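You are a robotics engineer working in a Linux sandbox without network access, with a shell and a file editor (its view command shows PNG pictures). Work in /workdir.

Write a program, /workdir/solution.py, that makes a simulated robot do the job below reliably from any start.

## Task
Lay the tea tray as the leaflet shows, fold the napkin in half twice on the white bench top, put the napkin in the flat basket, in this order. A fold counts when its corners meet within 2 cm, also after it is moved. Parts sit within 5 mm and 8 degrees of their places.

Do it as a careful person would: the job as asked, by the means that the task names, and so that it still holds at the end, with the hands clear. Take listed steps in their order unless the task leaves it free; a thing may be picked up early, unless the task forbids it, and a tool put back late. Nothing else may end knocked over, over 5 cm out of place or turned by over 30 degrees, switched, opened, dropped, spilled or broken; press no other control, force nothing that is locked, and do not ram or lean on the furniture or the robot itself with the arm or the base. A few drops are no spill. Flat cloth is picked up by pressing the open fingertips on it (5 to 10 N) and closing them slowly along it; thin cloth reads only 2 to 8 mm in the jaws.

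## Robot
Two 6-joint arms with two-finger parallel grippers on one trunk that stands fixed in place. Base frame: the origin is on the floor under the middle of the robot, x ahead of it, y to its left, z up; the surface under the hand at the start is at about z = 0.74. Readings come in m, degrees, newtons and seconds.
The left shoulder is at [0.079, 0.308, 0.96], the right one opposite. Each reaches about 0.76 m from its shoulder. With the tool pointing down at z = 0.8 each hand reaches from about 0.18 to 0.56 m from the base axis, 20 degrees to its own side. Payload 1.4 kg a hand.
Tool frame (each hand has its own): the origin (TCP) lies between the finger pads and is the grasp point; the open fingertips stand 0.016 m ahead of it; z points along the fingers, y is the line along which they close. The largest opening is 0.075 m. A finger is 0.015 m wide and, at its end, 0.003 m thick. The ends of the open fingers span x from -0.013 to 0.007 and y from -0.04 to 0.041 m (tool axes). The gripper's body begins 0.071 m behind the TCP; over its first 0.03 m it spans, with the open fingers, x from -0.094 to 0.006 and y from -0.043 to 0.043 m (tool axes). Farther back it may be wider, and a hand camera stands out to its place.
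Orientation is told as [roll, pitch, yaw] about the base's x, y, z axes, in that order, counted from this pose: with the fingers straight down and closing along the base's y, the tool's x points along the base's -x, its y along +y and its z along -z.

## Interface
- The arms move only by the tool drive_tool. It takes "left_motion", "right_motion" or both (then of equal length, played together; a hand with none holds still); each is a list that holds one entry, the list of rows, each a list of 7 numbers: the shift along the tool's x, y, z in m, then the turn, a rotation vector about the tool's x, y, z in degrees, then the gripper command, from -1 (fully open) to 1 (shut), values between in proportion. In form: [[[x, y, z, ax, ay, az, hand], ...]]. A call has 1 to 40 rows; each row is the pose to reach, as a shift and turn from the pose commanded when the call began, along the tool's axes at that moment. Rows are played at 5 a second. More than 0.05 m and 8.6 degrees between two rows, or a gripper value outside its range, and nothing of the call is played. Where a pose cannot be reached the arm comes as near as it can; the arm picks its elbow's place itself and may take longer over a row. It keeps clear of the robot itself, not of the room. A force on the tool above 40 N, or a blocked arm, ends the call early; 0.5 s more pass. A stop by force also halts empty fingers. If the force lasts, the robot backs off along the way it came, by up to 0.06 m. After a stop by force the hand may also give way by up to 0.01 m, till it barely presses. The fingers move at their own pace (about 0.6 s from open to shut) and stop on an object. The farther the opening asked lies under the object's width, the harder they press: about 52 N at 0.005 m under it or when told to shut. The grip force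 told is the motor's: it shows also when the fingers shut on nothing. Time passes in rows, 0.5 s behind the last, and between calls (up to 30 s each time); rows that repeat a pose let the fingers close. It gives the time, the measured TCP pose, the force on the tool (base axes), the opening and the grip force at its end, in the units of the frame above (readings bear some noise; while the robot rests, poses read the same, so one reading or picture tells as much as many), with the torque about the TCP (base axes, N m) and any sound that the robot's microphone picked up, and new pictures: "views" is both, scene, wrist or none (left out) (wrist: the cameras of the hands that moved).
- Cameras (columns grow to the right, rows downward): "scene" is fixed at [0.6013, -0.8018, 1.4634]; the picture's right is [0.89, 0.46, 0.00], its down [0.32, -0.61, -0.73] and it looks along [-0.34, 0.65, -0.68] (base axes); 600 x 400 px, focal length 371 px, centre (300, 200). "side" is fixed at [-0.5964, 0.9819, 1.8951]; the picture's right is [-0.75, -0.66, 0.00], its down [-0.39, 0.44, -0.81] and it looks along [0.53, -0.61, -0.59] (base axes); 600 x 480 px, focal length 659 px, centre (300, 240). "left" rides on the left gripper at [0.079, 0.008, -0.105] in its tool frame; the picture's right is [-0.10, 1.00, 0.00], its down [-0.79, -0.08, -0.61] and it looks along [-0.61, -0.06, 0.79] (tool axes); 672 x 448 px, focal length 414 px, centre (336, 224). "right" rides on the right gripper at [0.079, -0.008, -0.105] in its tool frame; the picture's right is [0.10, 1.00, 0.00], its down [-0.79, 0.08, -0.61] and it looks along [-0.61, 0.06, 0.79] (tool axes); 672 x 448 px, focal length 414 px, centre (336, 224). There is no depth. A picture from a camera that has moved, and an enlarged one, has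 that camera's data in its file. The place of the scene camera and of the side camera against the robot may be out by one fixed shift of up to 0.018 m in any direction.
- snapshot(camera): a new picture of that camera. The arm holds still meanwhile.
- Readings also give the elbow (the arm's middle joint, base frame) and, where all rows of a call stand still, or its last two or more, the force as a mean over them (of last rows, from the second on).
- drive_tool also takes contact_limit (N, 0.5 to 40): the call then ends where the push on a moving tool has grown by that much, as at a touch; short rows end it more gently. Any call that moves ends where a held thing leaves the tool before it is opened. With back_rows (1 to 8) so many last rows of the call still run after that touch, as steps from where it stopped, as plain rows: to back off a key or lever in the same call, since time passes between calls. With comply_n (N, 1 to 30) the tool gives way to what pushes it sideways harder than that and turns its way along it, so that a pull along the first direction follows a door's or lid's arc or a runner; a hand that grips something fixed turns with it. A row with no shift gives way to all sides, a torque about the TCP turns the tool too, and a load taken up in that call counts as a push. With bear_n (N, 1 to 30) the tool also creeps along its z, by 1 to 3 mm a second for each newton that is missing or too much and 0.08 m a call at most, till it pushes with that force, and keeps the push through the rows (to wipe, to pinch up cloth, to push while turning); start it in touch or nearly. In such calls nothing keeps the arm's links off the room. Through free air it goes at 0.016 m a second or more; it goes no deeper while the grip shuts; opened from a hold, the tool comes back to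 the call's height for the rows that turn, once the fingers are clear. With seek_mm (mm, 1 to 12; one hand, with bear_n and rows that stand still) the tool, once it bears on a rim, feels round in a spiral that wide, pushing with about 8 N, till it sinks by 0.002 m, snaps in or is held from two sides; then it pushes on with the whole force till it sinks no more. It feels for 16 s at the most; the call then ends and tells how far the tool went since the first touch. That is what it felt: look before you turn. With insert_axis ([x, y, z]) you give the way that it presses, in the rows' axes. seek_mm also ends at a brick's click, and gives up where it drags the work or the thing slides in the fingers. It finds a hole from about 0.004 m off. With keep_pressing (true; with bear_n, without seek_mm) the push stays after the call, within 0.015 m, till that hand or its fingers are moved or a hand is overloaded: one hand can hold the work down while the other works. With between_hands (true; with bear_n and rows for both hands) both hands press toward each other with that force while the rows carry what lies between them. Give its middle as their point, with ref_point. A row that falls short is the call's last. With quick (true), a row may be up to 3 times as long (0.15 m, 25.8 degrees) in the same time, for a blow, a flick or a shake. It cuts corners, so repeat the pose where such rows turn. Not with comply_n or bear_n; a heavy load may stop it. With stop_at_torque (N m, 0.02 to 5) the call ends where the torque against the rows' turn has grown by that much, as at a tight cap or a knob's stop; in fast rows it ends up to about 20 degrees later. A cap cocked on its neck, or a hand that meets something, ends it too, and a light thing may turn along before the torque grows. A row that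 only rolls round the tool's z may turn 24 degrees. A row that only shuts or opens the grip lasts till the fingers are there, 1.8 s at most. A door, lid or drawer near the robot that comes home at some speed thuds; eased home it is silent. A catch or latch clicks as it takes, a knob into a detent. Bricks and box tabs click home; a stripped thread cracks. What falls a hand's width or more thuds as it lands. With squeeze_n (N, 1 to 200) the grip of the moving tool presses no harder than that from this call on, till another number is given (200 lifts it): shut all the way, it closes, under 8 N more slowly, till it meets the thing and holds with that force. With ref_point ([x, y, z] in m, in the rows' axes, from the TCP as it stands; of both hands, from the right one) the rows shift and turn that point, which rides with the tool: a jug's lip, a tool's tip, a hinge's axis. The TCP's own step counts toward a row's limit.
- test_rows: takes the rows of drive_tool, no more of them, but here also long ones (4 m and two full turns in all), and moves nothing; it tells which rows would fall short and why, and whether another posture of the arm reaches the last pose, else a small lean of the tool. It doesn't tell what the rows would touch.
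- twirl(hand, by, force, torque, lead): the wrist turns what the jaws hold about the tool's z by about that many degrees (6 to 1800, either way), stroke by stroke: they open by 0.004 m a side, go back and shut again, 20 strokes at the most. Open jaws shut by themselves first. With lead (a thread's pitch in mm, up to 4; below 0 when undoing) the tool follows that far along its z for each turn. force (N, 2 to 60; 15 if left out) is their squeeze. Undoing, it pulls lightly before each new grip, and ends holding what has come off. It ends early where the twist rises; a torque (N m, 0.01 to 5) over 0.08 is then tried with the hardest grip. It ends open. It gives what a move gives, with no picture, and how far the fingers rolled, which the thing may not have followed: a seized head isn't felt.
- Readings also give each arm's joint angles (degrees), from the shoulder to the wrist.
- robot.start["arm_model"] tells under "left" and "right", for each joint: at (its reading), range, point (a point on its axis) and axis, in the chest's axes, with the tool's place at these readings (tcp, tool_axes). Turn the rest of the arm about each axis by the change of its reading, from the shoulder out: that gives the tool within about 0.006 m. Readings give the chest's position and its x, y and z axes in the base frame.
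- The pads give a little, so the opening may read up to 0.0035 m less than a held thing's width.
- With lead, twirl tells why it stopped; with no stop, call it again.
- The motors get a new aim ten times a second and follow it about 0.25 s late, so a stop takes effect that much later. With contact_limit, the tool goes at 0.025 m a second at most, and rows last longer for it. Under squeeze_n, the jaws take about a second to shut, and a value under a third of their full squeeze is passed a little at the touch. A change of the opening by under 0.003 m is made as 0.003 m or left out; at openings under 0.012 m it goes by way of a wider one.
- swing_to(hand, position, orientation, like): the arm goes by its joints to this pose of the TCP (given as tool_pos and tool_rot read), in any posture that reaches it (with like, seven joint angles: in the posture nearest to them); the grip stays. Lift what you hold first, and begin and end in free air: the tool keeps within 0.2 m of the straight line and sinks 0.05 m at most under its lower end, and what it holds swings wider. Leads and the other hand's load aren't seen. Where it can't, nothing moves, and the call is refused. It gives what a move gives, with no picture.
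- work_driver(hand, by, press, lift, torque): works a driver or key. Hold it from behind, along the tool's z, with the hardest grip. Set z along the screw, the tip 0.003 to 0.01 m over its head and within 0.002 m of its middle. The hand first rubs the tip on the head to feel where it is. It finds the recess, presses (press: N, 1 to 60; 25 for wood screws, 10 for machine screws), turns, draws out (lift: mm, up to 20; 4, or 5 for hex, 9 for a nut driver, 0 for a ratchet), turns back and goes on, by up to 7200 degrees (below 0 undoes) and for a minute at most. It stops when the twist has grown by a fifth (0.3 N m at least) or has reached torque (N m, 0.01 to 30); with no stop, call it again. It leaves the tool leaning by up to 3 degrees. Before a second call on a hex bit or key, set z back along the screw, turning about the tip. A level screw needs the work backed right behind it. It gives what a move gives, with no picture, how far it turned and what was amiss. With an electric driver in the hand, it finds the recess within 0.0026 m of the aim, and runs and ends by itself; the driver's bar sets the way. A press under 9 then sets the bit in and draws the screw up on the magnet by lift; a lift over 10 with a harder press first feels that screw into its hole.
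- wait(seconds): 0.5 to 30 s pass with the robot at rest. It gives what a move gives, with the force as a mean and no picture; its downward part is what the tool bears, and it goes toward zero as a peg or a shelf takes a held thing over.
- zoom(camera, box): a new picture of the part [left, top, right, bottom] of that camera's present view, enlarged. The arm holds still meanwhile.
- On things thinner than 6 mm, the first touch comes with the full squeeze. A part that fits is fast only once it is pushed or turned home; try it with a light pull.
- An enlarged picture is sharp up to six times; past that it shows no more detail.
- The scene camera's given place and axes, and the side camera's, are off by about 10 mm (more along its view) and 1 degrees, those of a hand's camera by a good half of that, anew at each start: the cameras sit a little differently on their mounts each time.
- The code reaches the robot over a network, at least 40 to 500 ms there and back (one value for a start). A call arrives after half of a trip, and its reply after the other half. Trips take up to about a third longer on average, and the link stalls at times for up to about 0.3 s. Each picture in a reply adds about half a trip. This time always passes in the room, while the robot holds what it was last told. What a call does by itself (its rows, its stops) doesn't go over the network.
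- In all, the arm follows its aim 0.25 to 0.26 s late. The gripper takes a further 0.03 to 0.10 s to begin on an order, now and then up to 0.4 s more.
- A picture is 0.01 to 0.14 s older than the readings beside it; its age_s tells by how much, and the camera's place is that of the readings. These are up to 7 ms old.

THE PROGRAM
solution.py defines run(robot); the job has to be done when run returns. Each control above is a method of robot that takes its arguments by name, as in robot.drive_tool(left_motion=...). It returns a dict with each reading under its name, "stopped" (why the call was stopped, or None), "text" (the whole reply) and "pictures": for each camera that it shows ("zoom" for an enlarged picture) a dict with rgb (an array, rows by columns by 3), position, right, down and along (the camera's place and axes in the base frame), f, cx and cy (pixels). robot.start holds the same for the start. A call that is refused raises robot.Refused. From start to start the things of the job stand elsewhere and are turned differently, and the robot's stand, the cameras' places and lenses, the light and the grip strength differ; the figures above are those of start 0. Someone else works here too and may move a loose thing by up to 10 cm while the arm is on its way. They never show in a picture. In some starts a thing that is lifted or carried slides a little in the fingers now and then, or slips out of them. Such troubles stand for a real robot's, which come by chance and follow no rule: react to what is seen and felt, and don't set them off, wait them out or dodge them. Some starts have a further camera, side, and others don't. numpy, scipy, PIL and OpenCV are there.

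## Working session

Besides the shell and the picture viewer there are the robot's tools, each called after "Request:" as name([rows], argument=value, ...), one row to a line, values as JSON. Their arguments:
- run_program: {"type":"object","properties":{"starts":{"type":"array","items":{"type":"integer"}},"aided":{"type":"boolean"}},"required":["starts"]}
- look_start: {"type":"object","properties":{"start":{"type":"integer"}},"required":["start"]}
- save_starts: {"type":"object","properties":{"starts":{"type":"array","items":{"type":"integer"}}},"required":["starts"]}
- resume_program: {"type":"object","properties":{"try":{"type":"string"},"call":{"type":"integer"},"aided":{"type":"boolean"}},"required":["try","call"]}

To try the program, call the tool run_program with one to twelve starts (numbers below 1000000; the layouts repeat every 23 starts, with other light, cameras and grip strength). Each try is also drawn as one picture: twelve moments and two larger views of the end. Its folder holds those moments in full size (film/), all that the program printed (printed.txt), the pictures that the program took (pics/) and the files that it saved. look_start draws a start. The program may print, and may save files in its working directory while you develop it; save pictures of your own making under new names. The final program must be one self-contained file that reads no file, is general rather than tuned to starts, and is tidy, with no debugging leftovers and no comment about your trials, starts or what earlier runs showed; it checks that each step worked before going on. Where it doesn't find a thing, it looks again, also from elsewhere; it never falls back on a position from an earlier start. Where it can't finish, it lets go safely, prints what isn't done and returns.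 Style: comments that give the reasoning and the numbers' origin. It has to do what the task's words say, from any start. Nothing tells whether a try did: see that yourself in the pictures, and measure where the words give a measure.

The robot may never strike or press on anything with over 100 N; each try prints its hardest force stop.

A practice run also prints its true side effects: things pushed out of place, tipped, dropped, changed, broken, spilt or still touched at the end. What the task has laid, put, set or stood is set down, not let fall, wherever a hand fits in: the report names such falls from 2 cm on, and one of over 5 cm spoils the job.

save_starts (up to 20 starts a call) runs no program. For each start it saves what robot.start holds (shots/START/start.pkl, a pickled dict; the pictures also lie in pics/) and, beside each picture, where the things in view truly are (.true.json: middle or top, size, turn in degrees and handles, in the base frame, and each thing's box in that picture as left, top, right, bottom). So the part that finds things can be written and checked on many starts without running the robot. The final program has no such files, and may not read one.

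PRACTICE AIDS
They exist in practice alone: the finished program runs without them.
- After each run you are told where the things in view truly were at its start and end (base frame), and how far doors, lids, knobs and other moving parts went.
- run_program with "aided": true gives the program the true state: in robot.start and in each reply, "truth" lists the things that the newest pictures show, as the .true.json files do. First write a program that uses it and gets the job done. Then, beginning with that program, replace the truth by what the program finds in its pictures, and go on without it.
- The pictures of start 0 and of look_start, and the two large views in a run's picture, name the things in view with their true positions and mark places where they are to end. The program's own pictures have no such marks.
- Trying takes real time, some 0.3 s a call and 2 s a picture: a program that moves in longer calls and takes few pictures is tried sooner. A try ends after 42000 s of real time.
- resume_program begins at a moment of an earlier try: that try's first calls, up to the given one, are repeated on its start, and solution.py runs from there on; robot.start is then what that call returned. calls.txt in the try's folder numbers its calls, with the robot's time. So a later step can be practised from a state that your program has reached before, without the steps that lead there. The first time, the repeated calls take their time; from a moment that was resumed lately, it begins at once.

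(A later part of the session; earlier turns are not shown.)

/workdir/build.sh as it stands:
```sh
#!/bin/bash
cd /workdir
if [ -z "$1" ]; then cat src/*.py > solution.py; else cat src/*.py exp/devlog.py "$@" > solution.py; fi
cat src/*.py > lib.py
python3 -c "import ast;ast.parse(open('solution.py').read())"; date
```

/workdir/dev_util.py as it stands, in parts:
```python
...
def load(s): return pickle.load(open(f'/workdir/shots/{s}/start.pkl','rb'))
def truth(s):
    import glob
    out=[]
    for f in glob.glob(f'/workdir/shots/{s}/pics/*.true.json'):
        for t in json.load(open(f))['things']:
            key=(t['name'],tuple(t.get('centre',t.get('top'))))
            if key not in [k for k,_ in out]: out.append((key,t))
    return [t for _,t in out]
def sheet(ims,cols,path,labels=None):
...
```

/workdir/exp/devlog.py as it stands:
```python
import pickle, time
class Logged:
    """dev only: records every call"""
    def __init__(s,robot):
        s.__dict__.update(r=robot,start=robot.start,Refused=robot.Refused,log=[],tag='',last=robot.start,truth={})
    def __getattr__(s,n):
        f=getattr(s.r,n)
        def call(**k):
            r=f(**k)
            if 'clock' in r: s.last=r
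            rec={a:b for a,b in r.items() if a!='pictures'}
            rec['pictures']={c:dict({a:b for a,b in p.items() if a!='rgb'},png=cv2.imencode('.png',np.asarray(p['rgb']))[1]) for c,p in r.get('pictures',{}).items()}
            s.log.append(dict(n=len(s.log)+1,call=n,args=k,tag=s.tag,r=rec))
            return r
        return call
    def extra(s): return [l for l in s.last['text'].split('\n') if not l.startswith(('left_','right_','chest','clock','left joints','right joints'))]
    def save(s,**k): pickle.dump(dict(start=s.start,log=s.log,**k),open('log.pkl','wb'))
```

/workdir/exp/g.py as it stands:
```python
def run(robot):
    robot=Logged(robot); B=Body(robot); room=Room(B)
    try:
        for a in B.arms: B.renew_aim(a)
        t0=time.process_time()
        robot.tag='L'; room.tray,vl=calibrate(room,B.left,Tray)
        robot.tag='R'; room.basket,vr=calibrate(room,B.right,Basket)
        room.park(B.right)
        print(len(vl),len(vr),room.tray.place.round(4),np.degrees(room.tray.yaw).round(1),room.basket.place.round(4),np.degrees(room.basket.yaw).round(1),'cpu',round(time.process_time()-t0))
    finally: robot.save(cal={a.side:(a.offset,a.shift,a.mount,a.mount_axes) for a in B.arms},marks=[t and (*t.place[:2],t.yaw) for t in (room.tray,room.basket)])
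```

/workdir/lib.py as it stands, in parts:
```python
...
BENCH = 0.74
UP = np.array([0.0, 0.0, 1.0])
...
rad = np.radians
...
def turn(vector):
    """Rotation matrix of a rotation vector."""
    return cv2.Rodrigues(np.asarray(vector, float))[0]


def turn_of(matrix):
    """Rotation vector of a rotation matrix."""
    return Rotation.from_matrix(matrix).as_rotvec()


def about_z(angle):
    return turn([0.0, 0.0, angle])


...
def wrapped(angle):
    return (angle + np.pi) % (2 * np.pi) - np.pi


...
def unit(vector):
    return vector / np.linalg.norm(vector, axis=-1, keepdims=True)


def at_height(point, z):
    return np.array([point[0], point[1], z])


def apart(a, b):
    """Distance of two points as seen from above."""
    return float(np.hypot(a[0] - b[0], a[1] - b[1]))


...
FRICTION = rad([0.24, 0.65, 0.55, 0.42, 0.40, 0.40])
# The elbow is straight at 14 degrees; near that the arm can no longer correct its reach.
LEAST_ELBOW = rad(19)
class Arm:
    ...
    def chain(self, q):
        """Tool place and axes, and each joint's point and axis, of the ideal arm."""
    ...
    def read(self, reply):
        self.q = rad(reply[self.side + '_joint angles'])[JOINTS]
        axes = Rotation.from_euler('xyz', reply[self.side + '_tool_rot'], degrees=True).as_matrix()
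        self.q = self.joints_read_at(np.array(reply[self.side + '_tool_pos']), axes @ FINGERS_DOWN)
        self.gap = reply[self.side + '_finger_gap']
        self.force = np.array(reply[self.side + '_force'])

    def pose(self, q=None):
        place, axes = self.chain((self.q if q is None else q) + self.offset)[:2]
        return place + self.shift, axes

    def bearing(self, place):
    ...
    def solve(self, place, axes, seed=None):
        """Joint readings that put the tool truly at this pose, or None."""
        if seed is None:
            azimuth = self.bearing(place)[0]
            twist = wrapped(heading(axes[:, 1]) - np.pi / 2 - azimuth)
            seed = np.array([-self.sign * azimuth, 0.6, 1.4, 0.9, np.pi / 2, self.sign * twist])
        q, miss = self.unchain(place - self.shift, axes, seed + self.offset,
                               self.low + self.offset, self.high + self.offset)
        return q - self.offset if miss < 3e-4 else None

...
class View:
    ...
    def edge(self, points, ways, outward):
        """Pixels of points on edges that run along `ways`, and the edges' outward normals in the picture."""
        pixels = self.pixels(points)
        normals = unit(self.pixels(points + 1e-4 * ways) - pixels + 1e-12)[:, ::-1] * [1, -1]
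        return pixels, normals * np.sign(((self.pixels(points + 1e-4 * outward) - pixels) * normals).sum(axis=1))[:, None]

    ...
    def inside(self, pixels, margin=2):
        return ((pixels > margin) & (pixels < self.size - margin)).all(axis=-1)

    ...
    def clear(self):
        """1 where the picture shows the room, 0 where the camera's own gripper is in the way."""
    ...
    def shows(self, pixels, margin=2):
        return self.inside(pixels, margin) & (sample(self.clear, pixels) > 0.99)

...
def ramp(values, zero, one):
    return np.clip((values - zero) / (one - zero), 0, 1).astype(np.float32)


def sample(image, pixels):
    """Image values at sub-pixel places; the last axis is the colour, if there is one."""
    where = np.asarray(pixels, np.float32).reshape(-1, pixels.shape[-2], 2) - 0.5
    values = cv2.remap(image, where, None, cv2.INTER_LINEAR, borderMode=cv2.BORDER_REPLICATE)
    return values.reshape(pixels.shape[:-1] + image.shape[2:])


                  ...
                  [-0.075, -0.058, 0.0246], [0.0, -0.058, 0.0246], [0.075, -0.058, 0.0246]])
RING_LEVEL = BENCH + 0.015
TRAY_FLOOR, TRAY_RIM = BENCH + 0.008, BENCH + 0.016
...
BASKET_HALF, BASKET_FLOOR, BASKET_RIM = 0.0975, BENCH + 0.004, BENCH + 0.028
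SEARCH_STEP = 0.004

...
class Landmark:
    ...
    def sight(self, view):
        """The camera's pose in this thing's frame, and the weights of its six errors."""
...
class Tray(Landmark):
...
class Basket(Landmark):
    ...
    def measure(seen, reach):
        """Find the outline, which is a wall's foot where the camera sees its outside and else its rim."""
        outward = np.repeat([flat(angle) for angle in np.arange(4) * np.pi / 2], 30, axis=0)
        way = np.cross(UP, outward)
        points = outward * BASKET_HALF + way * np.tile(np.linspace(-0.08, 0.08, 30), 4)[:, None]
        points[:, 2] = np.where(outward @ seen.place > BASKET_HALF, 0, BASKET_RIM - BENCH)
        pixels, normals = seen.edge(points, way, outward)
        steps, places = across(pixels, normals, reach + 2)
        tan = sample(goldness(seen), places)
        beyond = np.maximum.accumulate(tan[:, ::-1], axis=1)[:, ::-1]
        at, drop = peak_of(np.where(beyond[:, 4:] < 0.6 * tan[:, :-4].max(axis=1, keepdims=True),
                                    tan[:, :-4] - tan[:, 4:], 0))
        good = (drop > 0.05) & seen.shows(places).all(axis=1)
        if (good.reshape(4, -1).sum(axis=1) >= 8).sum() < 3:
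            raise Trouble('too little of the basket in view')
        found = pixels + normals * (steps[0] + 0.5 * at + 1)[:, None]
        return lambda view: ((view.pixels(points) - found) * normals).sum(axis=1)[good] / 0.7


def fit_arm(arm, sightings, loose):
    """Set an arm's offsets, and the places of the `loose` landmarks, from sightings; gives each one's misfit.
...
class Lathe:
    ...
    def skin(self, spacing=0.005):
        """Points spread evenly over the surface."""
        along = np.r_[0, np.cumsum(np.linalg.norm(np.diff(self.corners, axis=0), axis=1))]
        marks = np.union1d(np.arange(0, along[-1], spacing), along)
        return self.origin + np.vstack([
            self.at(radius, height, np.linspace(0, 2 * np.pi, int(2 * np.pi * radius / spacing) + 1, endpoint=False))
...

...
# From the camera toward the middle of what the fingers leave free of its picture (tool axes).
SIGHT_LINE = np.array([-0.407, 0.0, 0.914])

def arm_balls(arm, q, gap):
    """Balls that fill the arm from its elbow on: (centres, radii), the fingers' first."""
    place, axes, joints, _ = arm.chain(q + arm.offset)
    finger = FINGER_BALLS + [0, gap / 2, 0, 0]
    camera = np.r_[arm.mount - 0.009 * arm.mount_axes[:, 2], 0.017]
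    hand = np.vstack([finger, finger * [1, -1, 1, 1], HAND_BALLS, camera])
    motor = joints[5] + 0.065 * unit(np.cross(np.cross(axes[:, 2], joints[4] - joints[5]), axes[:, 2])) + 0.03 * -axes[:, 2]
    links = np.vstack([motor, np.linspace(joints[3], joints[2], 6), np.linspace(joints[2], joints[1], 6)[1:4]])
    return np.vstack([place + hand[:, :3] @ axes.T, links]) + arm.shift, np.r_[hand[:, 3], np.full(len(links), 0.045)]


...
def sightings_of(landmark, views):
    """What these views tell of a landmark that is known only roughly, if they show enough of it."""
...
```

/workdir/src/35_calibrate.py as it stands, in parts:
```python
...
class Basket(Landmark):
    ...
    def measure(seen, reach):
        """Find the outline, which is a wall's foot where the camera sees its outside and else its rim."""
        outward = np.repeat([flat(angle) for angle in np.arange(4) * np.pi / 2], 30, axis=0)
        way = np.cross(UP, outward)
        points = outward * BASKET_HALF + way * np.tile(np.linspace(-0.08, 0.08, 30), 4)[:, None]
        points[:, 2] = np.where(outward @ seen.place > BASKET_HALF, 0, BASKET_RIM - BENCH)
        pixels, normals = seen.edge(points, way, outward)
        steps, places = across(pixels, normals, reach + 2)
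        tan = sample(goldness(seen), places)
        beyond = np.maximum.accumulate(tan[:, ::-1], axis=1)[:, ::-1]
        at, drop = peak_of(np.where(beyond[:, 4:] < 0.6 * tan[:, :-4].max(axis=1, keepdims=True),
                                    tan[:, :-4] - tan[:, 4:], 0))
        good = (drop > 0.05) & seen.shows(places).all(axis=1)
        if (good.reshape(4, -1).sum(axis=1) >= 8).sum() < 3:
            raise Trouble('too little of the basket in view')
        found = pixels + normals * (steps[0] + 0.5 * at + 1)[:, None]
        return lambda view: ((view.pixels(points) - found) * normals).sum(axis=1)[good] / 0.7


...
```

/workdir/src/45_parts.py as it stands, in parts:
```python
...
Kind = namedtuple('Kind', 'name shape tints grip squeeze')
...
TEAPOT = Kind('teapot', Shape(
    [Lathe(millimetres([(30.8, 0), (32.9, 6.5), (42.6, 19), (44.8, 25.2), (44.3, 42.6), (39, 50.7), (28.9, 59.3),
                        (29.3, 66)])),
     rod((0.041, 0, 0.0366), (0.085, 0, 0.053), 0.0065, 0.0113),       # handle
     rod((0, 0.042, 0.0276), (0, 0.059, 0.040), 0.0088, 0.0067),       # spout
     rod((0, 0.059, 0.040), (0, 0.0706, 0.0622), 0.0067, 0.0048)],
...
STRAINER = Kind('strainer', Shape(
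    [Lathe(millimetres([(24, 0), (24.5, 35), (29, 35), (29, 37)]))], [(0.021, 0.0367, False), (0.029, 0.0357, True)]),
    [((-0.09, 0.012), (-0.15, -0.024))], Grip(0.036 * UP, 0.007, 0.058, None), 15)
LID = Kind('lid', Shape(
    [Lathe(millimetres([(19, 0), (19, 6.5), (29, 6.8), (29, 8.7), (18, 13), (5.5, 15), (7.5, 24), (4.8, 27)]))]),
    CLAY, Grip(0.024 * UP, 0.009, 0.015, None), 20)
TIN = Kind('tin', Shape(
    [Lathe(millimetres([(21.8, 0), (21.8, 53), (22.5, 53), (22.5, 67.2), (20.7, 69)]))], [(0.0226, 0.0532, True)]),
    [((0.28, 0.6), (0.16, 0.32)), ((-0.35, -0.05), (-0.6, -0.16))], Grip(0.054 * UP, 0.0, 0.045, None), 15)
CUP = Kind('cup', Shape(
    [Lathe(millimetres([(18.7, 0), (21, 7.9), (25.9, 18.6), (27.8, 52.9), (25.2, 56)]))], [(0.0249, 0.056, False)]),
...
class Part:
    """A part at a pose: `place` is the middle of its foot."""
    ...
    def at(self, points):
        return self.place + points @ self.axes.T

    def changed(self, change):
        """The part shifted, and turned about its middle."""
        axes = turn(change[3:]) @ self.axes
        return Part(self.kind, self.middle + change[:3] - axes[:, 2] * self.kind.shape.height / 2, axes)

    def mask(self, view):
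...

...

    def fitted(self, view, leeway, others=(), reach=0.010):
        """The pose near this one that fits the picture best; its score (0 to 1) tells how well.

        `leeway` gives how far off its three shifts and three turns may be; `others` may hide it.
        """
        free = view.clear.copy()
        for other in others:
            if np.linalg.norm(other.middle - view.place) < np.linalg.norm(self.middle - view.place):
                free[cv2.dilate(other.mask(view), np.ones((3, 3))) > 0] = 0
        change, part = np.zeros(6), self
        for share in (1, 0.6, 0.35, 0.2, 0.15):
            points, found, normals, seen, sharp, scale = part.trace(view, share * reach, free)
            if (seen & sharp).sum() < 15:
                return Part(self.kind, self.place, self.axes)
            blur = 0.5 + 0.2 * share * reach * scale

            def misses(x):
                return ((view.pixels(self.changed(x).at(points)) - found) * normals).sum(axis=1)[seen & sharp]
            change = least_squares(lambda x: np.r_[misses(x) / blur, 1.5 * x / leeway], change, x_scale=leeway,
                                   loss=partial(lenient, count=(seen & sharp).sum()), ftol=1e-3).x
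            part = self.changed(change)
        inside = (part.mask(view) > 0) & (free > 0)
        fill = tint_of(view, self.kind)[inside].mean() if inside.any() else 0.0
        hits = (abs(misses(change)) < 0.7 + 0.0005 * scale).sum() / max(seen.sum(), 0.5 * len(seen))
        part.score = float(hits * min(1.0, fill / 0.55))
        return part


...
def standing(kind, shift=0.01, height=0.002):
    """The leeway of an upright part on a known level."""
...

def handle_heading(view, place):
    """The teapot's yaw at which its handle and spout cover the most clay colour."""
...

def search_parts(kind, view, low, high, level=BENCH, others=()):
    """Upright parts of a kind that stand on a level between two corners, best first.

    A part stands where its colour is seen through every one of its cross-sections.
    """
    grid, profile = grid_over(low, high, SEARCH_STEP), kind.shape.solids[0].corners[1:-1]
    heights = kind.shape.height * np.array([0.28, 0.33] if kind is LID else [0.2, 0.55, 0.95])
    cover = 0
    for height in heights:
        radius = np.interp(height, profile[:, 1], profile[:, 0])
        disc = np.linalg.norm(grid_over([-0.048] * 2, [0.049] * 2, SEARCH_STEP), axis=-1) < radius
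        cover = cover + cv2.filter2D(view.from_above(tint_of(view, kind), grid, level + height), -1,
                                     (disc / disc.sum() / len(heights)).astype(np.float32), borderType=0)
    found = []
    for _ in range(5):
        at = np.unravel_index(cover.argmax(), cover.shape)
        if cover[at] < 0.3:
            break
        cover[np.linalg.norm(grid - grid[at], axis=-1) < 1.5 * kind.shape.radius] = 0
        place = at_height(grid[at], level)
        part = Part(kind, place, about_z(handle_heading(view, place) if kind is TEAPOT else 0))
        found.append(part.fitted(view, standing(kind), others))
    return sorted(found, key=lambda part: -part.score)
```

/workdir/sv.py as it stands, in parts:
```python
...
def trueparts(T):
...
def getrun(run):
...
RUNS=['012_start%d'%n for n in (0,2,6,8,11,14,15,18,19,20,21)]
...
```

View /workdir/v/a.png

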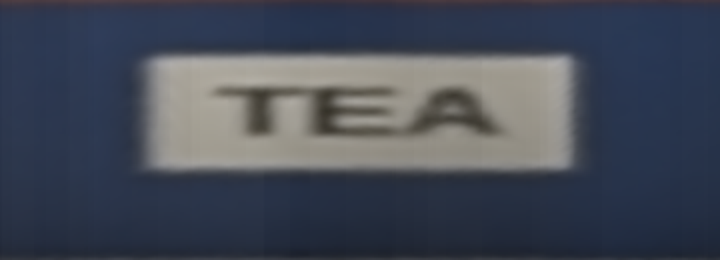

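```bash
cd /workdir && python3 - <<'E'
s=open('src/45_parts.py').read()
a=s.index('    def fitted(self'); b=s.index('        change, part = np.zeros(6), self')
s=s[:a]+'''    def unhidden(self, view, others):
        """1 where the picture may show this part: not behind another, nor beside one of the same colour."""
        free = view.clear.copy()
        for other in others:
            nearer = np.linalg.norm(other.middle - view.place) < np.linalg.norm(self.middle - view.place)
            if nearer or self.kind is LID and other.kind is TEAPOT and apart(self.place, other.place) > 0.01:
                free[cv2.dilate(other.mask(view), np.ones((3, 3))) > 0] = 0
        return free

    def fitted(self, view, leeway, others=(), reach=0.010):
        """The pose near this one that fits the picture best; its score (0 to 1) tells how well.

        `leeway` gives how far off its three shifts and three turns may be; `others` may hide it.
        """
        free = self.unhidden(view, others)
'''+s[b:]
a=s.index('def search_parts(')
s=s[:a]+'''def read_label(tin, view, others=()):
    """Turn the tin about its axis to where its label is seen; True if an edge of the label tells that exactly."""
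    angles = rad(np.arange(360))
    outward = np.c_[np.cos(angles), np.sin(angles), 0 * angles]
    pixels = view.pixels(tin.at(0.0218 * outward[:, None] + np.linspace(0.022, 0.037, 6)[:, None] * UP))
    seen = (view.inside(pixels) & (sample(tin.unhidden(view, others), pixels) > 0.99)).all(axis=1)
    seen &= outward @ tin.axes.T @ unit((view.place - tin.middle) * [1, 1, 0]) > 0.45
    colour = sample(view.colour, pixels)
    paper = np.median(ramp(colour[..., 0] / colour[..., 2], 0.6, 1.0), axis=1)
    label = abs(wrapped(angles - LABEL_HEADING - angles[:, None])) < LABEL_HALF
    misfit = abs(label - paper)[:, seen].sum(axis=1)
    fitting = angles[misfit < misfit.min() + 1.5]
    exact = len(fitting) < 12
    if exact or fitting[0] > 0:
        tin.axes = tin.axes @ about_z(np.angle(np.exp(1j * fitting).sum()))
    return exact


'''+s[a:]
s=s.replace('''CUP = Kind(''','''LABEL_HEADING, LABEL_HALF = rad(-90), rad(53)  # on the tin's wall, from 18 to 41 mm up
CUP = Kind(''')
s=s.replace('''        place = at_height(grid[at], level)
        part = Part(kind, place, about_z(handle_heading(view, place) if kind is TEAPOT else 0))
        found.append(part.fitted(view, standing(kind), others))
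    return sorted(found, key=lambda part: -part.score)
''','''        part = Part(kind, at_height(grid[at], level))
        if not any(part.overlaps(other) for other in others):
            part.axes = about_z(handle_heading(view, part.place) if kind is TEAPOT else 0)
            found.append(part.fitted(view, standing(kind), others))
    return sorted(found, key=lambda part: -part.score)


def agreed_parts(kind, views, low, high, others):
    """Parts of a kind that several views show at one place, best first; the score is the mean of the best two."""
    seen = [part for view in views for part in search_parts(kind, view, low, high, BENCH, others) if part.score > 0.3]
    found = []
    while seen:
        groups = [sorted((other for other in seen if apart(other.place, part.place) < 0.012),
                         key=lambda other: -other.score) for part in seen]
        group = max(groups, key=lambda group: sum(part.score for part in group[:2]))
        best = Part(kind, at_height(np.median([part.place for part in group[:3]], axis=0), BENCH), group[0].axes)
        best.score = sum(part.score for part in group[:2]) / 2
        found.append(best)
        seen = [part for part in seen if not part.overlaps(best)]
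    return found
''')
s=s.replace('''    def changed(self, change):
        """The part shifted''','''    def overlaps(self, other):
        return apart(self.middle, other.middle) < 0.85 * (self.kind.shape.radius + other.kind.shape.radius)

    def changed(self, change):
        """The part shifted''')
open('src/45_parts.py','w').write(s)
E
./build.sh exp/g.py
cat > t12.py <<'E'
from sv import *
import sys
def one(run):
    L,arms,es,mk=getrun(run); TP=trueparts(L['start']['truth']); V=[mk(e) for e in es]; t0=time.time(); got=[]; o=run[9:]
    for k,n in ((TEAPOT,1),(TIN,1),(CUP,3),(LID,1),(STRAINER,1)):
        F=agreed_parts(k,V,(.19,-.78),(.84,.72),got); got+=F[:n]; o+=' |'+k.name[:3]
        for p in F[:n+1]:
            t=min((t for t in TP if t.kind is k),key=lambda t:apart(t.place,p.place)); d=apart(t.place,p.place)*1e3
            o+=f" {p.score:.2f}/{d:.0f}"+(f"/{np.degrees(wrapped(p.yaw-t.yaw)):.0f}" if k is TEAPOT else '')
    t=[t for t in TP if t.kind is TIN][0]; o+=' %ds lab'%(time.time()-t0)
    for v in V:
        f=got[1].fitted(v,standing(TIN),got[:1]+got[2:])
        if f.score>.7: ex=read_label(f,v,got[:1]+got[2:]); o+=' %d%s'%(np.degrees(wrapped(f.yaw-t.yaw)),'' if ex else '?')
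    return o
from multiprocessing import Pool
cv2.setNumThreads(1)
for o in Pool(2).imap(one,RUNS): print(o)
E
OMP_NUM_THREADS=1 python3 t12.py
```

```text
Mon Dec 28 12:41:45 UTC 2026
0 |tea 0.88/5/0 |tin 1.00/5 0.32/69 |cup 0.97/6 0.97/3 0.96/6 0.15/49 |lid 1.00/4 0.34/508 |str 0.86/4 0.17/56 10s lab 17? -87? 31? 61? 49? 11? 35? 50? 0 0
2 |tea 0.89/3/-0 |tin 0.93/4 0.18/65 |cup 0.99/20 0.93/2 0.90/5 |lid 1.00/4 0.36/393 |str 0.71/5 0.16/348 11s lab -1 -1
6 |tea 0.92/9/0 0.17/102/62 |tin 1.00/8 0.38/39 |cup 0.97/3 0.96/2 0.96/8 0.16/56 |lid 0.97/7 0.18/225 |str 0.84/11 9s lab 27? 36? 28? -73? 46? 4? 0 -6? 91? 0 1
8 |tea 0.88/7/1 |tin 0.97/7 0.17/70 |cup 0.95/3 0.95/7 0.93/6 0.22/51 |lid 1.00/6 0.21/359 |str 0.83/10 9s lab -1 -1 -2 -2 -4 1
11 |tea 0.92/3/1 |tin 0.95/4 0.31/41 |cup 0.96/3 0.95/8 0.95/8 0.38/71 |lid 1.00/2 0.30/720 |str 0.84/7 0.16/1153 10s lab 3? 0 1 2 1 1 3
14 |tea 0.88/5/1 |tin 1.00/6 0.37/38 |cup 0.97/2 0.97/5 0.96/5 |lid 1.00/4 0.32/265 |str 0.77/5 0.18/1070 10s lab 0 0 -1 0 0 0 0 -59? -38? -56?
15 |tea 0.93/6/1 0.23/97/6 |tin 1.00/10 0.44/199 |cup 0.96/2 0.93/4 0.93/6 0.22/158 |lid 0.97/3 0.23/224 |str 0.78/4 0.17/324 11s lab -33? -12? 36? -10? -39? -3? -3? 38?
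18 |tea 0.92/8/-1 |tin 0.97/5 0.22/76 |cup 0.95/14 0.94/1 0.94/2 |lid 0.85/3 |str 0.87/2 0.17/1018 10s lab -1 -2 1 -2 0 0? 0 2
19 |tea 0.89/6/0 |tin 0.94/15 |cup 0.96/12 0.95/1 0.94/1 |lid 1.00/4 0.36/239 |str 0.71/5 0.17/530 11s lab 4 4
20 |tea 0.95/5/0 |tin 0.97/10 0.49/73 |cup 0.97/6 0.93/4 0.90/6 |lid 0.99/7 0.21/398 |str 0.85/3 0.16/1005 9s lab 0 12? 0 -1 -2 2 -2 -1 2
21 |tea 0.89/3/7 |tin 0.96/13 0.21/61 |cup 0.97/4 0.95/11 0.94/6 |lid 1.00/7 0.18/656 |str 0.86/3 0.17/959 11s lab 2 1 1 1 1 1 1
```

```bash
cd /workdir && cat t4.py | head -50
```

```text
from t2 import *
import sys
D=pickle.load(open('caldata.pkl','rb'))
def campose(arm,q,x,G):
    p,r,pts,dirs=arm.chain(q); com=p-.1*r[:,2]
    tq=(dirs*np.cross(com-pts,-UP)).sum(1)
    p,r=arm.chain(q+x[:6]+G[4:10]*tq)[:2]
    return p+x[6:9]+r@(arm.mount+x[9:12]),r@turn(x[12:15])@arm.mount_axes
def res_run(d,x,G,parts=False):
    out=[];lab=[]; LM={}
    for k,(n,tn,lev) in enumerate((('Tray','tea tray',.749+G[1]),('Basket','flat basket',BENCH+G[3]))):
        if n not in d['LM']: out.append(x[30+3*k:33+3*k]); lab.append('p'); continue
        t=d['T'][tn]; y=x[30+3*k:33+3*k]; yaw=rad(t['yaw']); yaw=yaw+np.round((d['LM'][n]-yaw)/(np.pi/2))*np.pi/2
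        LM[n]=(np.r_[t['centre'][:2]+y[:2],lev],about_z(yaw+y[2]),1+G[2*k]); out.append(y/[.0004,.0004,.005]); lab.append('p')
    for i,h in enumerate(('left','right')):
        arm=d['arms'][h]; y=x[15*i:15*i+15]
        for q,n,pl,ax,W in d['S'][h]:
            p,r=campose(arm,q,y,G); P,A,s=LM[n]; e=np.r_[(p-P)@A/s-pl,turn_of(A.T@r@ax.T)]
            out.append(W@e); lab.append(h[0]+n[0])
        out.append(np.r_[y[:6]/rad([J,J,J,6,6,6]),y[6:9]/.03,y[9:12]/.001,y[12:]/MR]); lab.append('p')
    for q,u,c in d['pts']:
        p,r=campose(d['arms']['right'],q,x[15:30],G); l=(c-p)@r; out.append((l[:2]/l[2]-u)/.004); lab.append('N')
    return (out,lab) if parts else np.concatenate(out)
def solve(free):
    G=np.zeros(10); X=[np.r_[d['arms']['left'].offset,d['arms']['left'].shift,np.zeros(6),d['arms']['right'].offset*[0,0,0,1,1,1],d['arms']['right'].shift,np.zeros(12)] for d in D]
    for it in range(8):
        rows=[];r=[]; n=36*len(D)+len(free)
        for k,d in enumerate(D):
            r0=res_run(d,X[k],G); Jm=np.zeros((len(r0),n))
            for j in range(36): dx=np.zeros(36); dx[j]=1e-6; Jm[:,36*k+j]=(res_run(d,X[k]+dx,G)-r0)/1e-6
            for j,f in enumerate(free): dg=np.zeros(10); dg[f]=1e-6; Jm[:,36*len(D)+j]=(res_run(d,X[k],G+dg)-r0)/1e-6
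            w=1/np.sqrt(1+(r0/2.5)**2); rows.append(Jm*w[:,None]); r.append(r0*w)
        A=np.vstack(rows); b=np.concatenate(r); st=-np.linalg.lstsq(A,b,rcond=None)[0]
        for k in range(len(D)): X[k]=X[k]+st[36*k:36*k+36]
        G[free]+=st[36*len(D):]
    sd=np.sqrt(np.diag(np.linalg.pinv(A.T@A)))[36*len(D):]
    print('free',free,'cost',round(b@b),'n',len(b),'G',G[free].round(4),'sd',sd.round(4))
    return X,G
J,MR=.3,.004
if __name__=='__main__':
    for free in ([],[0,1,2,3],[5,6,7,8],[0,1,2,3,5,6,7,8]):
        X,G=solve(free)
    for d,x in zip(D,X):
        o,l=res_run(d,x,G,True); print(d['run'],' '.join(f'{a}{np.sqrt((b**2).mean()):.1f}' for a,b in zip(l,o)))
        for y in (x[:15],x[15:30]): print('   ',np.degrees(y[:6]).round(2),(y[6:12]*1e3).round(1),np.degrees(y[12:]).round(2))
```

```bash
cd /workdir && cat > t13.py <<'E'
from sv import *
def one(run):
    L,arms,es,mk=getrun(run); TP=trueparts(L['start']['truth']); V=[mk(e) for e in es]; T={t['name']:t for t in L['start']['truth']}
    tray,bas=Tray(*L['marks'][0]),Basket(*L['marks'][1])
    S={'left':sightings_of(tray,V[4:11]),'right':sightings_of(bas,V[15:22])+sightings_of(tray,V[22:])}
    pts={'left':[],'right':[]}
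    for v in V:
        for t in TP:
            if t.kind in (STRAINER,TEAPOT) or (t.place-v.place)@v.axes[:,2]<0 or not v.shows(v.pixels(t.at(t.kind.shape.skin[::20]))).all(): continue
            f=t.fitted(v,standing(t.kind,.02,.01),[o for o in TP if o is not t],.015)
            if f.score>.85: l=(f.middle-v.place)@v.axes; pts[v.arm.side].append((v.q,l,t.middle))
    return dict(run=run,arms=arms,T=T,LM={'Tray':tray.yaw,'Basket':bas.yaw},S={h:[(s.view.q,type(s.landmark).__name__,s.seen.place,s.seen.axes,s.weights) for s in S[h]] for h in S},pts=pts)
from multiprocessing import Pool
cv2.setNumThreads(1)
pickle.dump(Pool(2).map(one,RUNS),open('caldata2.pkl','wb'))
E
OMP_NUM_THREADS=1 python3 t13.py
cat > t14.py <<'E'
from sv import *
D=pickle.load(open('caldata2.pkl','rb'))
def campose(arm,q,x,G):
    p,r,pts,dirs=arm.chain(q); com=p-.1*r[:,2]-G[10]*r[:,0]
    tq=(dirs*np.cross(com-pts,-UP)).sum(1)
    p,r=arm.chain(q+x[:6]+G[4:10]*tq*(1+x[15]))[:2]
    return p+x[6:9]+r@(arm.mount+x[9:12]),r@turn(x[12:15])@arm.mount_axes
N=16
def res_run(d,x,G,parts=False):
    out=[];lab=[]; LM={}
    for k,(n,tn,lev) in enumerate((('Tray','tea tray',.755+G[1]),('Basket','flat basket',BENCH+G[3]))):
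        t=d['T'][tn]; y=x[2*N+3*k:2*N+3+3*k]; yaw=rad(t['yaw']); yaw=yaw+np.round((d['LM'][n]-yaw)/(np.pi/2))*np.pi/2
        LM[n]=(np.r_[t['centre'][:2]+y[:2],lev],about_z(yaw+y[2]),1+G[2*k]); out.append(y/[.0004,.0004,.005]); lab.append('p')
    for i,h in enumerate(('left','right')):
        arm=d['arms'][h]; y=x[N*i:N*i+N]
        for q,n,pl,ax,W in d['S'][h]:
            p,r=campose(arm,q,y,G); P,A,s=LM[n]; e=np.r_[(p-P)@A/s-pl,turn_of(A.T@r@ax.T)]
            out.append(W@e); lab.append(h[0]+n[0])
        out.append(np.r_[y[:6]/rad([J,J,J,6,6,6]),y[6:9]/.03,y[9:12]/MP,y[12:15]/MR,y[15]/GS]); lab.append('p')
        for q,u,c in d['pts'][h]:
            p,r=campose(arm,q,y,G); l=(c-p)@r; out.append((l[:2]/l[2]-u[:2]/u[2])/.004); lab.append('N')
    return (out,lab) if parts else np.concatenate(out)
def solve(free):
    G=np.zeros(11); G[7:9]=.05*(10 in free); M=2*N+6; X=[np.r_[d['arms']['left'].offset,d['arms']['left'].shift,np.zeros(7),d['arms']['right'].offset,d['arms']['right'].shift,np.zeros(13)] for d in D]
    for it in range(5):
        rows=[];r=[]; n=M*len(D)+len(free)
        for k,d in enumerate(D):
            r0=res_run(d,X[k],G); Jm=np.zeros((len(r0),n))
            for j in range(M): dx=np.zeros(M); dx[j]=1e-6; Jm[:,M*k+j]=(res_run(d,X[k]+dx,G)-r0)/1e-6
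            for j,f in enumerate(free): dg=np.zeros(11); dg[f]=1e-6; Jm[:,M*len(D)+j]=(res_run(d,X[k],G+dg)-r0)/1e-6
            w=1/np.sqrt(1+(r0/2.5)**2); rows.append(Jm*w[:,None]); r.append(r0*w)
        A=np.vstack(rows); b=np.concatenate(r); st=-np.linalg.solve(A.T@A,A.T@b)
        for k in range(len(D)): X[k]=X[k]+st[M*k:M*k+M]
        G[free]+=st[M*len(D):]
    sd=np.sqrt(np.diag(np.linalg.pinv(A.T@A)))[M*len(D):]
    print('free',free,'J',J,'GS',GS,'cost',round(b@b),'n',len(b),'G',G[free].round(4).tolist(),'sd',sd.round(4).tolist())
    return X,G
J,MR,MP,GS=.3,.004,.001,.001
if __name__=='__main__':
    for free in ([],[0,1,2,3],[0,1,2,3,5,6,7,8,10]):
        X,G=solve(free)
    J=1.5; GS=.5; X,G=solve(free)
    for d,x in zip(D,X):
        o,l=res_run(d,x,G,True); print(d['run'][9:],' '.join(f"{a}{np.sqrt((np.concatenate([b for b,c in zip(o,l) if c==a])**2).mean()):.1f}" for a in ('lT','rB','rT','N') if a in l))
        for y in (x[:N],x[N:2*N]): print('   ',np.degrees(y[:6]).round(1),(y[6:12]*1e3).round(1),np.degrees(y[12:15]).round(2),y[15].round(2))
E
time OMP_NUM_THREADS=1 python3 t14.py
```

```text
free [] J 0.3 GS 0.001 cost 1720 n 1912 G [] sd []
free [0, 1, 2, 3] J 0.3 GS 0.001 cost 1600 n 1912 G [0.0022, -0.0037, -0.012, -0.0001] sd [0.0008, 0.0003, 0.0014, 0.0004]
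free [0, 1, 2, 3, 5, 6, 7, 8, 10] J 0.3 GS 0.001 cost 1415 n 1912 G [0.0017, -0.0028, -0.0173, 0.002, 0.0173, -0.0464, 0.2251, 0.2631, 0.0213] sd [0.0008, 0.0003, 0.0014, 0.0004, 0.0023, 0.0109, 0.0164, 0.0267, 0.0037]
free [0, 1, 2, 3, 5, 6, 7, 8, 10] J 1.5 GS 0.5 cost 1270 n 1912 G [0.0016, -0.0033, -0.0212, 0.0027, 0.0352, -0.059, 0.2324, 0.3087, 0.0192] sd [0.0009, 0.0003, 0.0015, 0.0004, 0.0049, 0.0169, 0.0337, 0.0439, 0.0035]
0 lT0.7 rB3.0 rT1.3 N0.7
    [ 0.4 -1.2  0.5 -2.2  0.2  3.1] [-10.    2.1  -1.6   0.3  -0.1  -0. ] [-0.09  0.04  0.01] -0.46
    [-0.1 -1.2  0.8 -0.5 -0.6  2.3] [-1.6 -1.8 -3.7 -0.1 -0.4  0.1] [-0.06  0.03  0.05] 0.01
2 lT0.7 rB2.7 rT0.7 N0.8
    [-0.3 -1.3  0.1 -1.3  0.1 -3. ] [-6.4 -3.5 -4.   0.1  0.2 -0.1] [ 0.12  0.09 -0.02] -0.31
    [ 0.3 -1.3  0.7  1.1  1.2 -0.3] [ 3.4  3.3 -4.3  0.3  0.   0.2] [-0.   -0.05 -0.  ] -0.05
6 lT0.7 rB3.2 rT1.9 N0.8
    [-0.7 -0.8  0.2 -0.1 -1.9  0.9] [-1.4  1.9 -3.2 -0.1  0.8 -0.1] [ 0.27  0.18 -0.09] -0.34
    [-0.1 -1.   2.  -2.4 -0.8 -4.3] [-5.3  1.7  3.2 -0.3  0.2  0.4] [-0.2   0.11 -0.02] -0.05
8 lT0.5 rB2.0 rT1.7 N0.9
    [-0.1 -0.7  0.  -1.5 -0.2  0.9] [-9.3  0.7 -1.8 -0.3  0.4 -0.1] [ 0.32  0.22 -0.04] -0.41
    [-0.5 -1.   1.   1.  -1.2  2.3] [ 2.9 -3.  -2.7 -0.2  0.   0.5] [0.01 0.11 0.  ] 0.2
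11 lT0.5 rB1.4 rT3.0 N1.1
    [-0.1 -0.7  0.3  0.7  0.5 -2.5] [ 2.1 -3.3 -1.9 -0.1  0.5 -0. ] [ 0.14  0.24 -0.05] -0.3
    [-0.5 -0.5  1.2  3.6 -0.2 -2.4] [15.6  4.3 -1.1  1.7 -0.1  0.3] [ 0.01 -0.14  0.01] 0.39
14 lT0.6 rB1.6 rT1.1 N0.7
    [ 0.6 -0.9 -0.2  0.8  1.9 -1. ] [-0.2 -2.9 -5.4  0.   0.6 -0.1] [ 0.11  0.14 -0.06] -0.37
    [ 0.3 -1.5 -0.3  9.1  0.4 -3.9] [ 31.6   2.3 -16.3  -1.2   0.3  -0.4] [-0.04  0.34 -0.03] 0.1
15 lT0.5 rB2.2 rT9.3 N0.8
    [-0.2 -1.  -0.4 -2.5  1.1 -0.1] [-15.6  -4.1  -4.1   0.1   0.1  -0.1] [ 0.17  0.12 -0.01] -0.33
    [ 0.8 -1.  -2.   7.3  2.9  3.5] [ 18.1   2.2 -18.1  -0.5  -0.    0.4] [-0.06 -0.04  0.01] -0.28
18 lT0.9 rB2.9 rT1.6 N1.0
    [ 0.8 -0.9  1.4  5.1  2.8  3.2] [24.8 -4.  -3.6  0.1 -0.2 -0.1] [-0.08  0.21  0.01] -0.38
    [ 0.2 -1.7  0.3  4.2  0.1  1.7] [ 12.8  -1.  -10.2   0.2  -0.    0. ] [-0.11  0.13  0.  ] 0.67
19 lT0.4 rB2.6 rT0.9 N0.7
    [-0.2 -1.2 -0.4  1.9 -1.4 -0.7] [ 2.1  2.1 -7.2 -0.1  0.3 -0.1] [ 0.24  0.22 -0.03] -0.27
    [ 0.3 -1.2  1.1  1.3  0.4 -1.2] [ 6.   1.1 -3.3  0.7 -0.2  0.1] [-0.27 -0.03  0.02] 0.26
20 lT0.8 rB3.4 rT1.9 N0.9
    [ 0.7 -0.3  0.5 -2.3  1.1  2.1] [-8.2  0.5  1.8 -0.3 -0.   0.1] [ 0.02  0.24 -0.  ] -0.67
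    [ 0.4 -1.6  0.7  1.4  1.   1.1] [ 5.6  2.  -7.1  0.   0.2  0.2] [ 0.12  0.15 -0.02] 0.29
21 lT0.5 rB2.4 rT0.8 N0.9
    [-0.  -1.2  0.3 -1.5 -0.3  2. ] [-8.7  1.6 -3.1 -0.   0.3 -0. ] [ 0.14  0.22 -0.04] -0.26
    [-0.1 -1.4  0.6 -0.2 -0.1 -1.6] [-3.8  2.3 -4.4 -0.3  0.2  0.5] [ 0.09  0.17 -0.03] 0.19
real	1m20.920s
user	1m20.778s
sys	0m0.084s
```

```bash
cd /workdir && cat > t15.py <<'E'
from sv import *
ims=[]
for run,k in (('012_start20',0),('012_start20',1),('012_start6',2),('012_start18',3)):
    L,arms,es,mk=getrun(run); v=mk(es[15+k]); b=Basket(*L['marks'][1]); s=sightings_of(b,[v])[0].seen
    im=cv2.resize(v.rgb,None,fx=2,fy=2,interpolation=cv2.INTER_CUBIC); P=[]
    for z in (0,.028):
        t=np.linspace(-1,1,14); sq=np.vstack([np.c_[t,0*t+a][:,::w] for a in(-1,1) for w in(-1,1)])*BASKET_HALF
        for u in s.pixels(np.c_[sq,0*sq[:,0]+z]): cv2.circle(im,(int(u[0]*2),int(u[1]*2)),2,(255,0,0) if z else (0,255,255),-1); P.append(u*2)
    c=np.mean(P,0).astype(int); im=np.pad(im,((400,400),(400,400),(0,0))); ims.append(im[c[1]+400-290:c[1]+400+290,c[0]+400-330:c[0]+400+330][::-1,::-1])
sheet(ims,2,'v/a.png')
E
python3 t15.py
```

```text
(no output)
```

View /workdir/v/a.png

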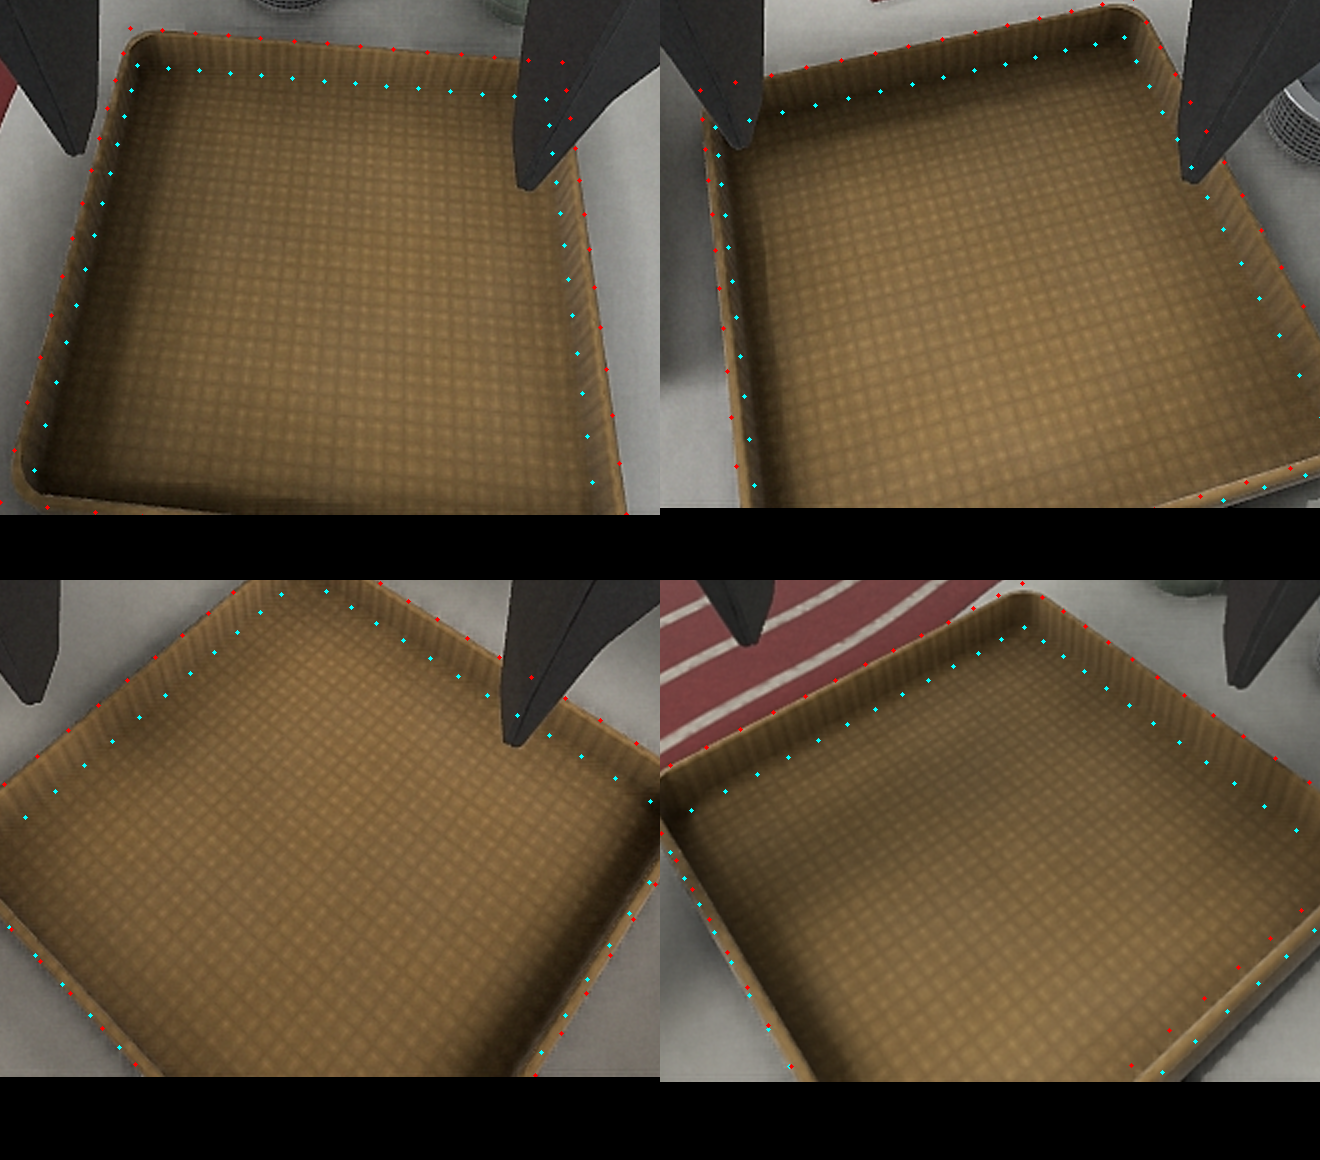

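```bash
cd /workdir && python3 - <<'E'
s=open('src/20_arm.py').read()
s=s.replace('''# The elbow is straight''','''# How far each joint gives beyond its reading, per metre of lever to the hand's weight.
GIVE = np.array([0.0, 0.02, 0.0, 0.18, 0.2, 0.0])
# The elbow is straight''')
s=s.replace('''    def pose(self, q=None):
        place, axes = self.chain((self.q if q is None else q) + self.offset)[:2]
        return place + self.shift, axes
''','''    def give(self, q):
        place, axes, points, directions = self.chain(q)
        lever = place - 0.1 * axes[:, 2] - points
        return GIVE * (directions[:, 1] * lever[:, 0] - directions[:, 0] * lever[:, 1])

    def true_chain(self, q):
        place, axes, points, _ = self.chain(q + self.offset + self.give(q + self.offset))
        return place + self.shift, axes, points + self.shift

    def pose(self, q=None):
        return self.true_chain(self.q if q is None else q)[:2]
''')
s=s.replace("        return q - self.offset if miss < 3e-4 else None","        return q - self.offset - self.give(q - self.give(q)) if miss < 3e-4 else None")
open('src/20_arm.py','w').write(s)
s=open('src/50_room.py').read()
s=s.replace("place, axes, joints, _ = arm.chain(q + arm.offset)","place, axes, joints = arm.true_chain(q)").replace("links]) + arm.shift, np.r_","links]), np.r_")
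s=s.replace("SIGHT_LINE = np.array([-0.407, 0.0, 0.914])","SIGHT_LINE = np.array([-0.454, 0.0, 0.891])")
open('src/50_room.py','w').write(s)
s=open('src/35_calibrate.py').read()
s=s.replace('''        points = outward * BASKET_HALF + way * np.tile(np.linspace(-0.08, 0.08, 30), 4)[:, None]
        points[:, 2] = np.where(outward @ seen.place > BASKET_HALF, 0, BASKET_RIM - BENCH)
''','''        rim, foot = np.array([BASKET_HALF, BASKET_RIM - BENCH]), np.array([BASKET_FOOT, 0.0])
        outside = outward @ seen.place > np.interp(seen.place[2] / rim[1], [0, 100], [foot[0], foot[0] + 100 * (rim[0] - foot[0])])
        half, height = np.where(outside[:, None], foot, rim).T
        points = outward * half[:, None] + UP * height[:, None] + way * np.tile(np.linspace(-0.08, 0.08, 30), 4)[:, None]
''').replace("SEARCH_STEP = 0.004","BASKET_FOOT = 0.0975\nSEARCH_STEP = 0.004").replace("RING_LEVEL = BENCH + 0.015","RING_LEVEL = BENCH + 0.012")
open('src/35_calibrate.py','w').write(s)
E
./build.sh exp/g.py
cat > t16.py <<'E'
from sv import *
import lib
cv2.setNumThreads(1)
DATA={}
def one(a):
    run,par=a
    lib.BASKET_HALF,lib.BASKET_FOOT,lib.BASKET_RIM=par[0]/1e3,par[1]/1e3,BENCH+par[2]/1e3
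    L,arms,es,mk=getrun(run); V=[mk(e) for e in es[15:22]]; T={t['name']:t for t in L['start']['truth']}; arm=arms['right']; bas=Basket(*L['marks'][1]); S=[]
    for v in V:
        try: S.append(bas.sight(v))
        except Trouble: pass
    m=fit_arm(arm,S,[bas]); d=[d for d in D if d['run']==run][0]; sh=np.r_[T['flat basket']['centre'][:2]-bas.place[:2],0]; E=[]
    for q,u,c in d['pts']['right']:
        p,r=arm.pose(q); p,r=p+r@arm.mount+sh,r@arm.mount_axes; ray=r@u; g=p+ray*(c[2]-p[2])/ray[2]; E.append(np.r_[(g-c)@unit((c-p)*[1,1,0]),apart(g,c)])
    return np.median(m),*np.mean(E,0)*1e3
D=pickle.load(open('caldata2.pkl','rb'))
from multiprocessing import Pool
P=Pool(2)
for par in ((97.5,97.5,28),(97.5,95.5,28),(97.5,93,28),(97.5,90,28),(96,96,28),(96,93,28),(97.5,95.5,26),(97.5,93,26),(96,93,30),(96,90,30)):
    print(par,np.mean(P.map(one,[(r,par) for r in RUNS]),0))
E
OMP_NUM_THREADS=1 python3 t16.py; python3 -c "
from dev_util import *
print([t for t in truth(0) if 'basket' in t['name']])"
```

```text
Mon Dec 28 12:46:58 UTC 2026
(97.5, 97.5, 28) [ 2.021  7.504 15.131]
(97.5, 95.5, 28) [ 1.575  7.704 12.877]
(97.5, 93, 28) [ 1.441  7.443 10.028]
(97.5, 90, 28) [1.346 7.448 8.84 ]
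(96, 96, 28) [ 1.598  1.938 12.648]
(96, 93, 28) [1.194 1.773 8.422]
(97.5, 95.5, 26) [ 1.503  4.936 10.63 ]
(97.5, 93, 26) [1.426 4.781 7.506]
(96, 93, 30) [ 1.158  4.535 10.056]
(96, 90, 30) [1.043 4.516 6.389]
[{'name': 'napkin basket', 'top': [0.283, -0.45, 0.744], 'size': [0.187, 0.187], 'yaw': -91.0}, {'name': 'flat basket', 'centre': [0.283, -0.45, 0.754], 'size': [0.195, 0.195, 0.028], 'yaw': -91.0, 'tilt': 0, 'foot_top_z': [0.74, 0.768], 'box': [356, 199, 412, 247]}]
```

```bash
cd /workdir && sed -i 's/^for par in .*/for par in ((96,90,28),(96,87,28),(96,84,28),(96.7,88,27),(96.7,85,27),(97.5,88,25),(97.5,85,25),(95,86,30)):/' t16.py && OMP_NUM_THREADS=1 python3 t16.py
```

```text
(96, 90, 28) [1.027 1.918 5.123]
(96, 87, 28) [1.014 2.148 4.945]
(96, 84, 28) [1.016 2.173 4.848]
(96.7, 88, 27) [1.108 3.251 5.46 ]
(96.7, 85, 27) [1.105 3.265 5.439]
(97.5, 88, 25) [1.342 3.517 5.802]
(97.5, 85, 25) [1.342 3.517 5.802]
(95, 86, 30) [1.209 1.318 4.584]
```

```bash
cd /workdir && python3 - <<'E'
s=open('src/35_calibrate.py').read()
a=s.index('        rim, foot = np.array('); b=s.index('        pixels, normals = seen.edge(points, way, outward)')
s=s[:a]+'''        points = outward * BASKET_HALF + way * np.tile(np.linspace(-0.08, 0.08, 30), 4)[:, None]
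        points[:, 2] = BASKET_RIM - BENCH - BASKET_FOOT * (outward @ seen.place > BASKET_HALF)
'''+s[b:]
open('src/35_calibrate.py','w').write(s)
E
./build.sh exp/g.py;  sed -i 's/^for par in .*/for par in ((96,0,28),(96,4,28),(96,8,28),(95.5,0,28),(95.5,0,29),(96,0,27),(96.5,0,26)):/' t16.py && OMP_NUM_THREADS=1 python3 t16.py
```

```text
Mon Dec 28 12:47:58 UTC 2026
(96, 0, 28) [1.016 2.173 4.848]
(96, 4, 28) [0.892 1.962 5.114]
(96, 8, 28) [0.84  1.849 5.957]
(95.5, 0, 28) [1.072 0.446 4.299]
(95.5, 0, 29) [1.055 1.746 4.546]
(96, 0, 27) [1.013 0.855 4.484]
(96.5, 0, 26) [1.078 1.253 4.679]
```

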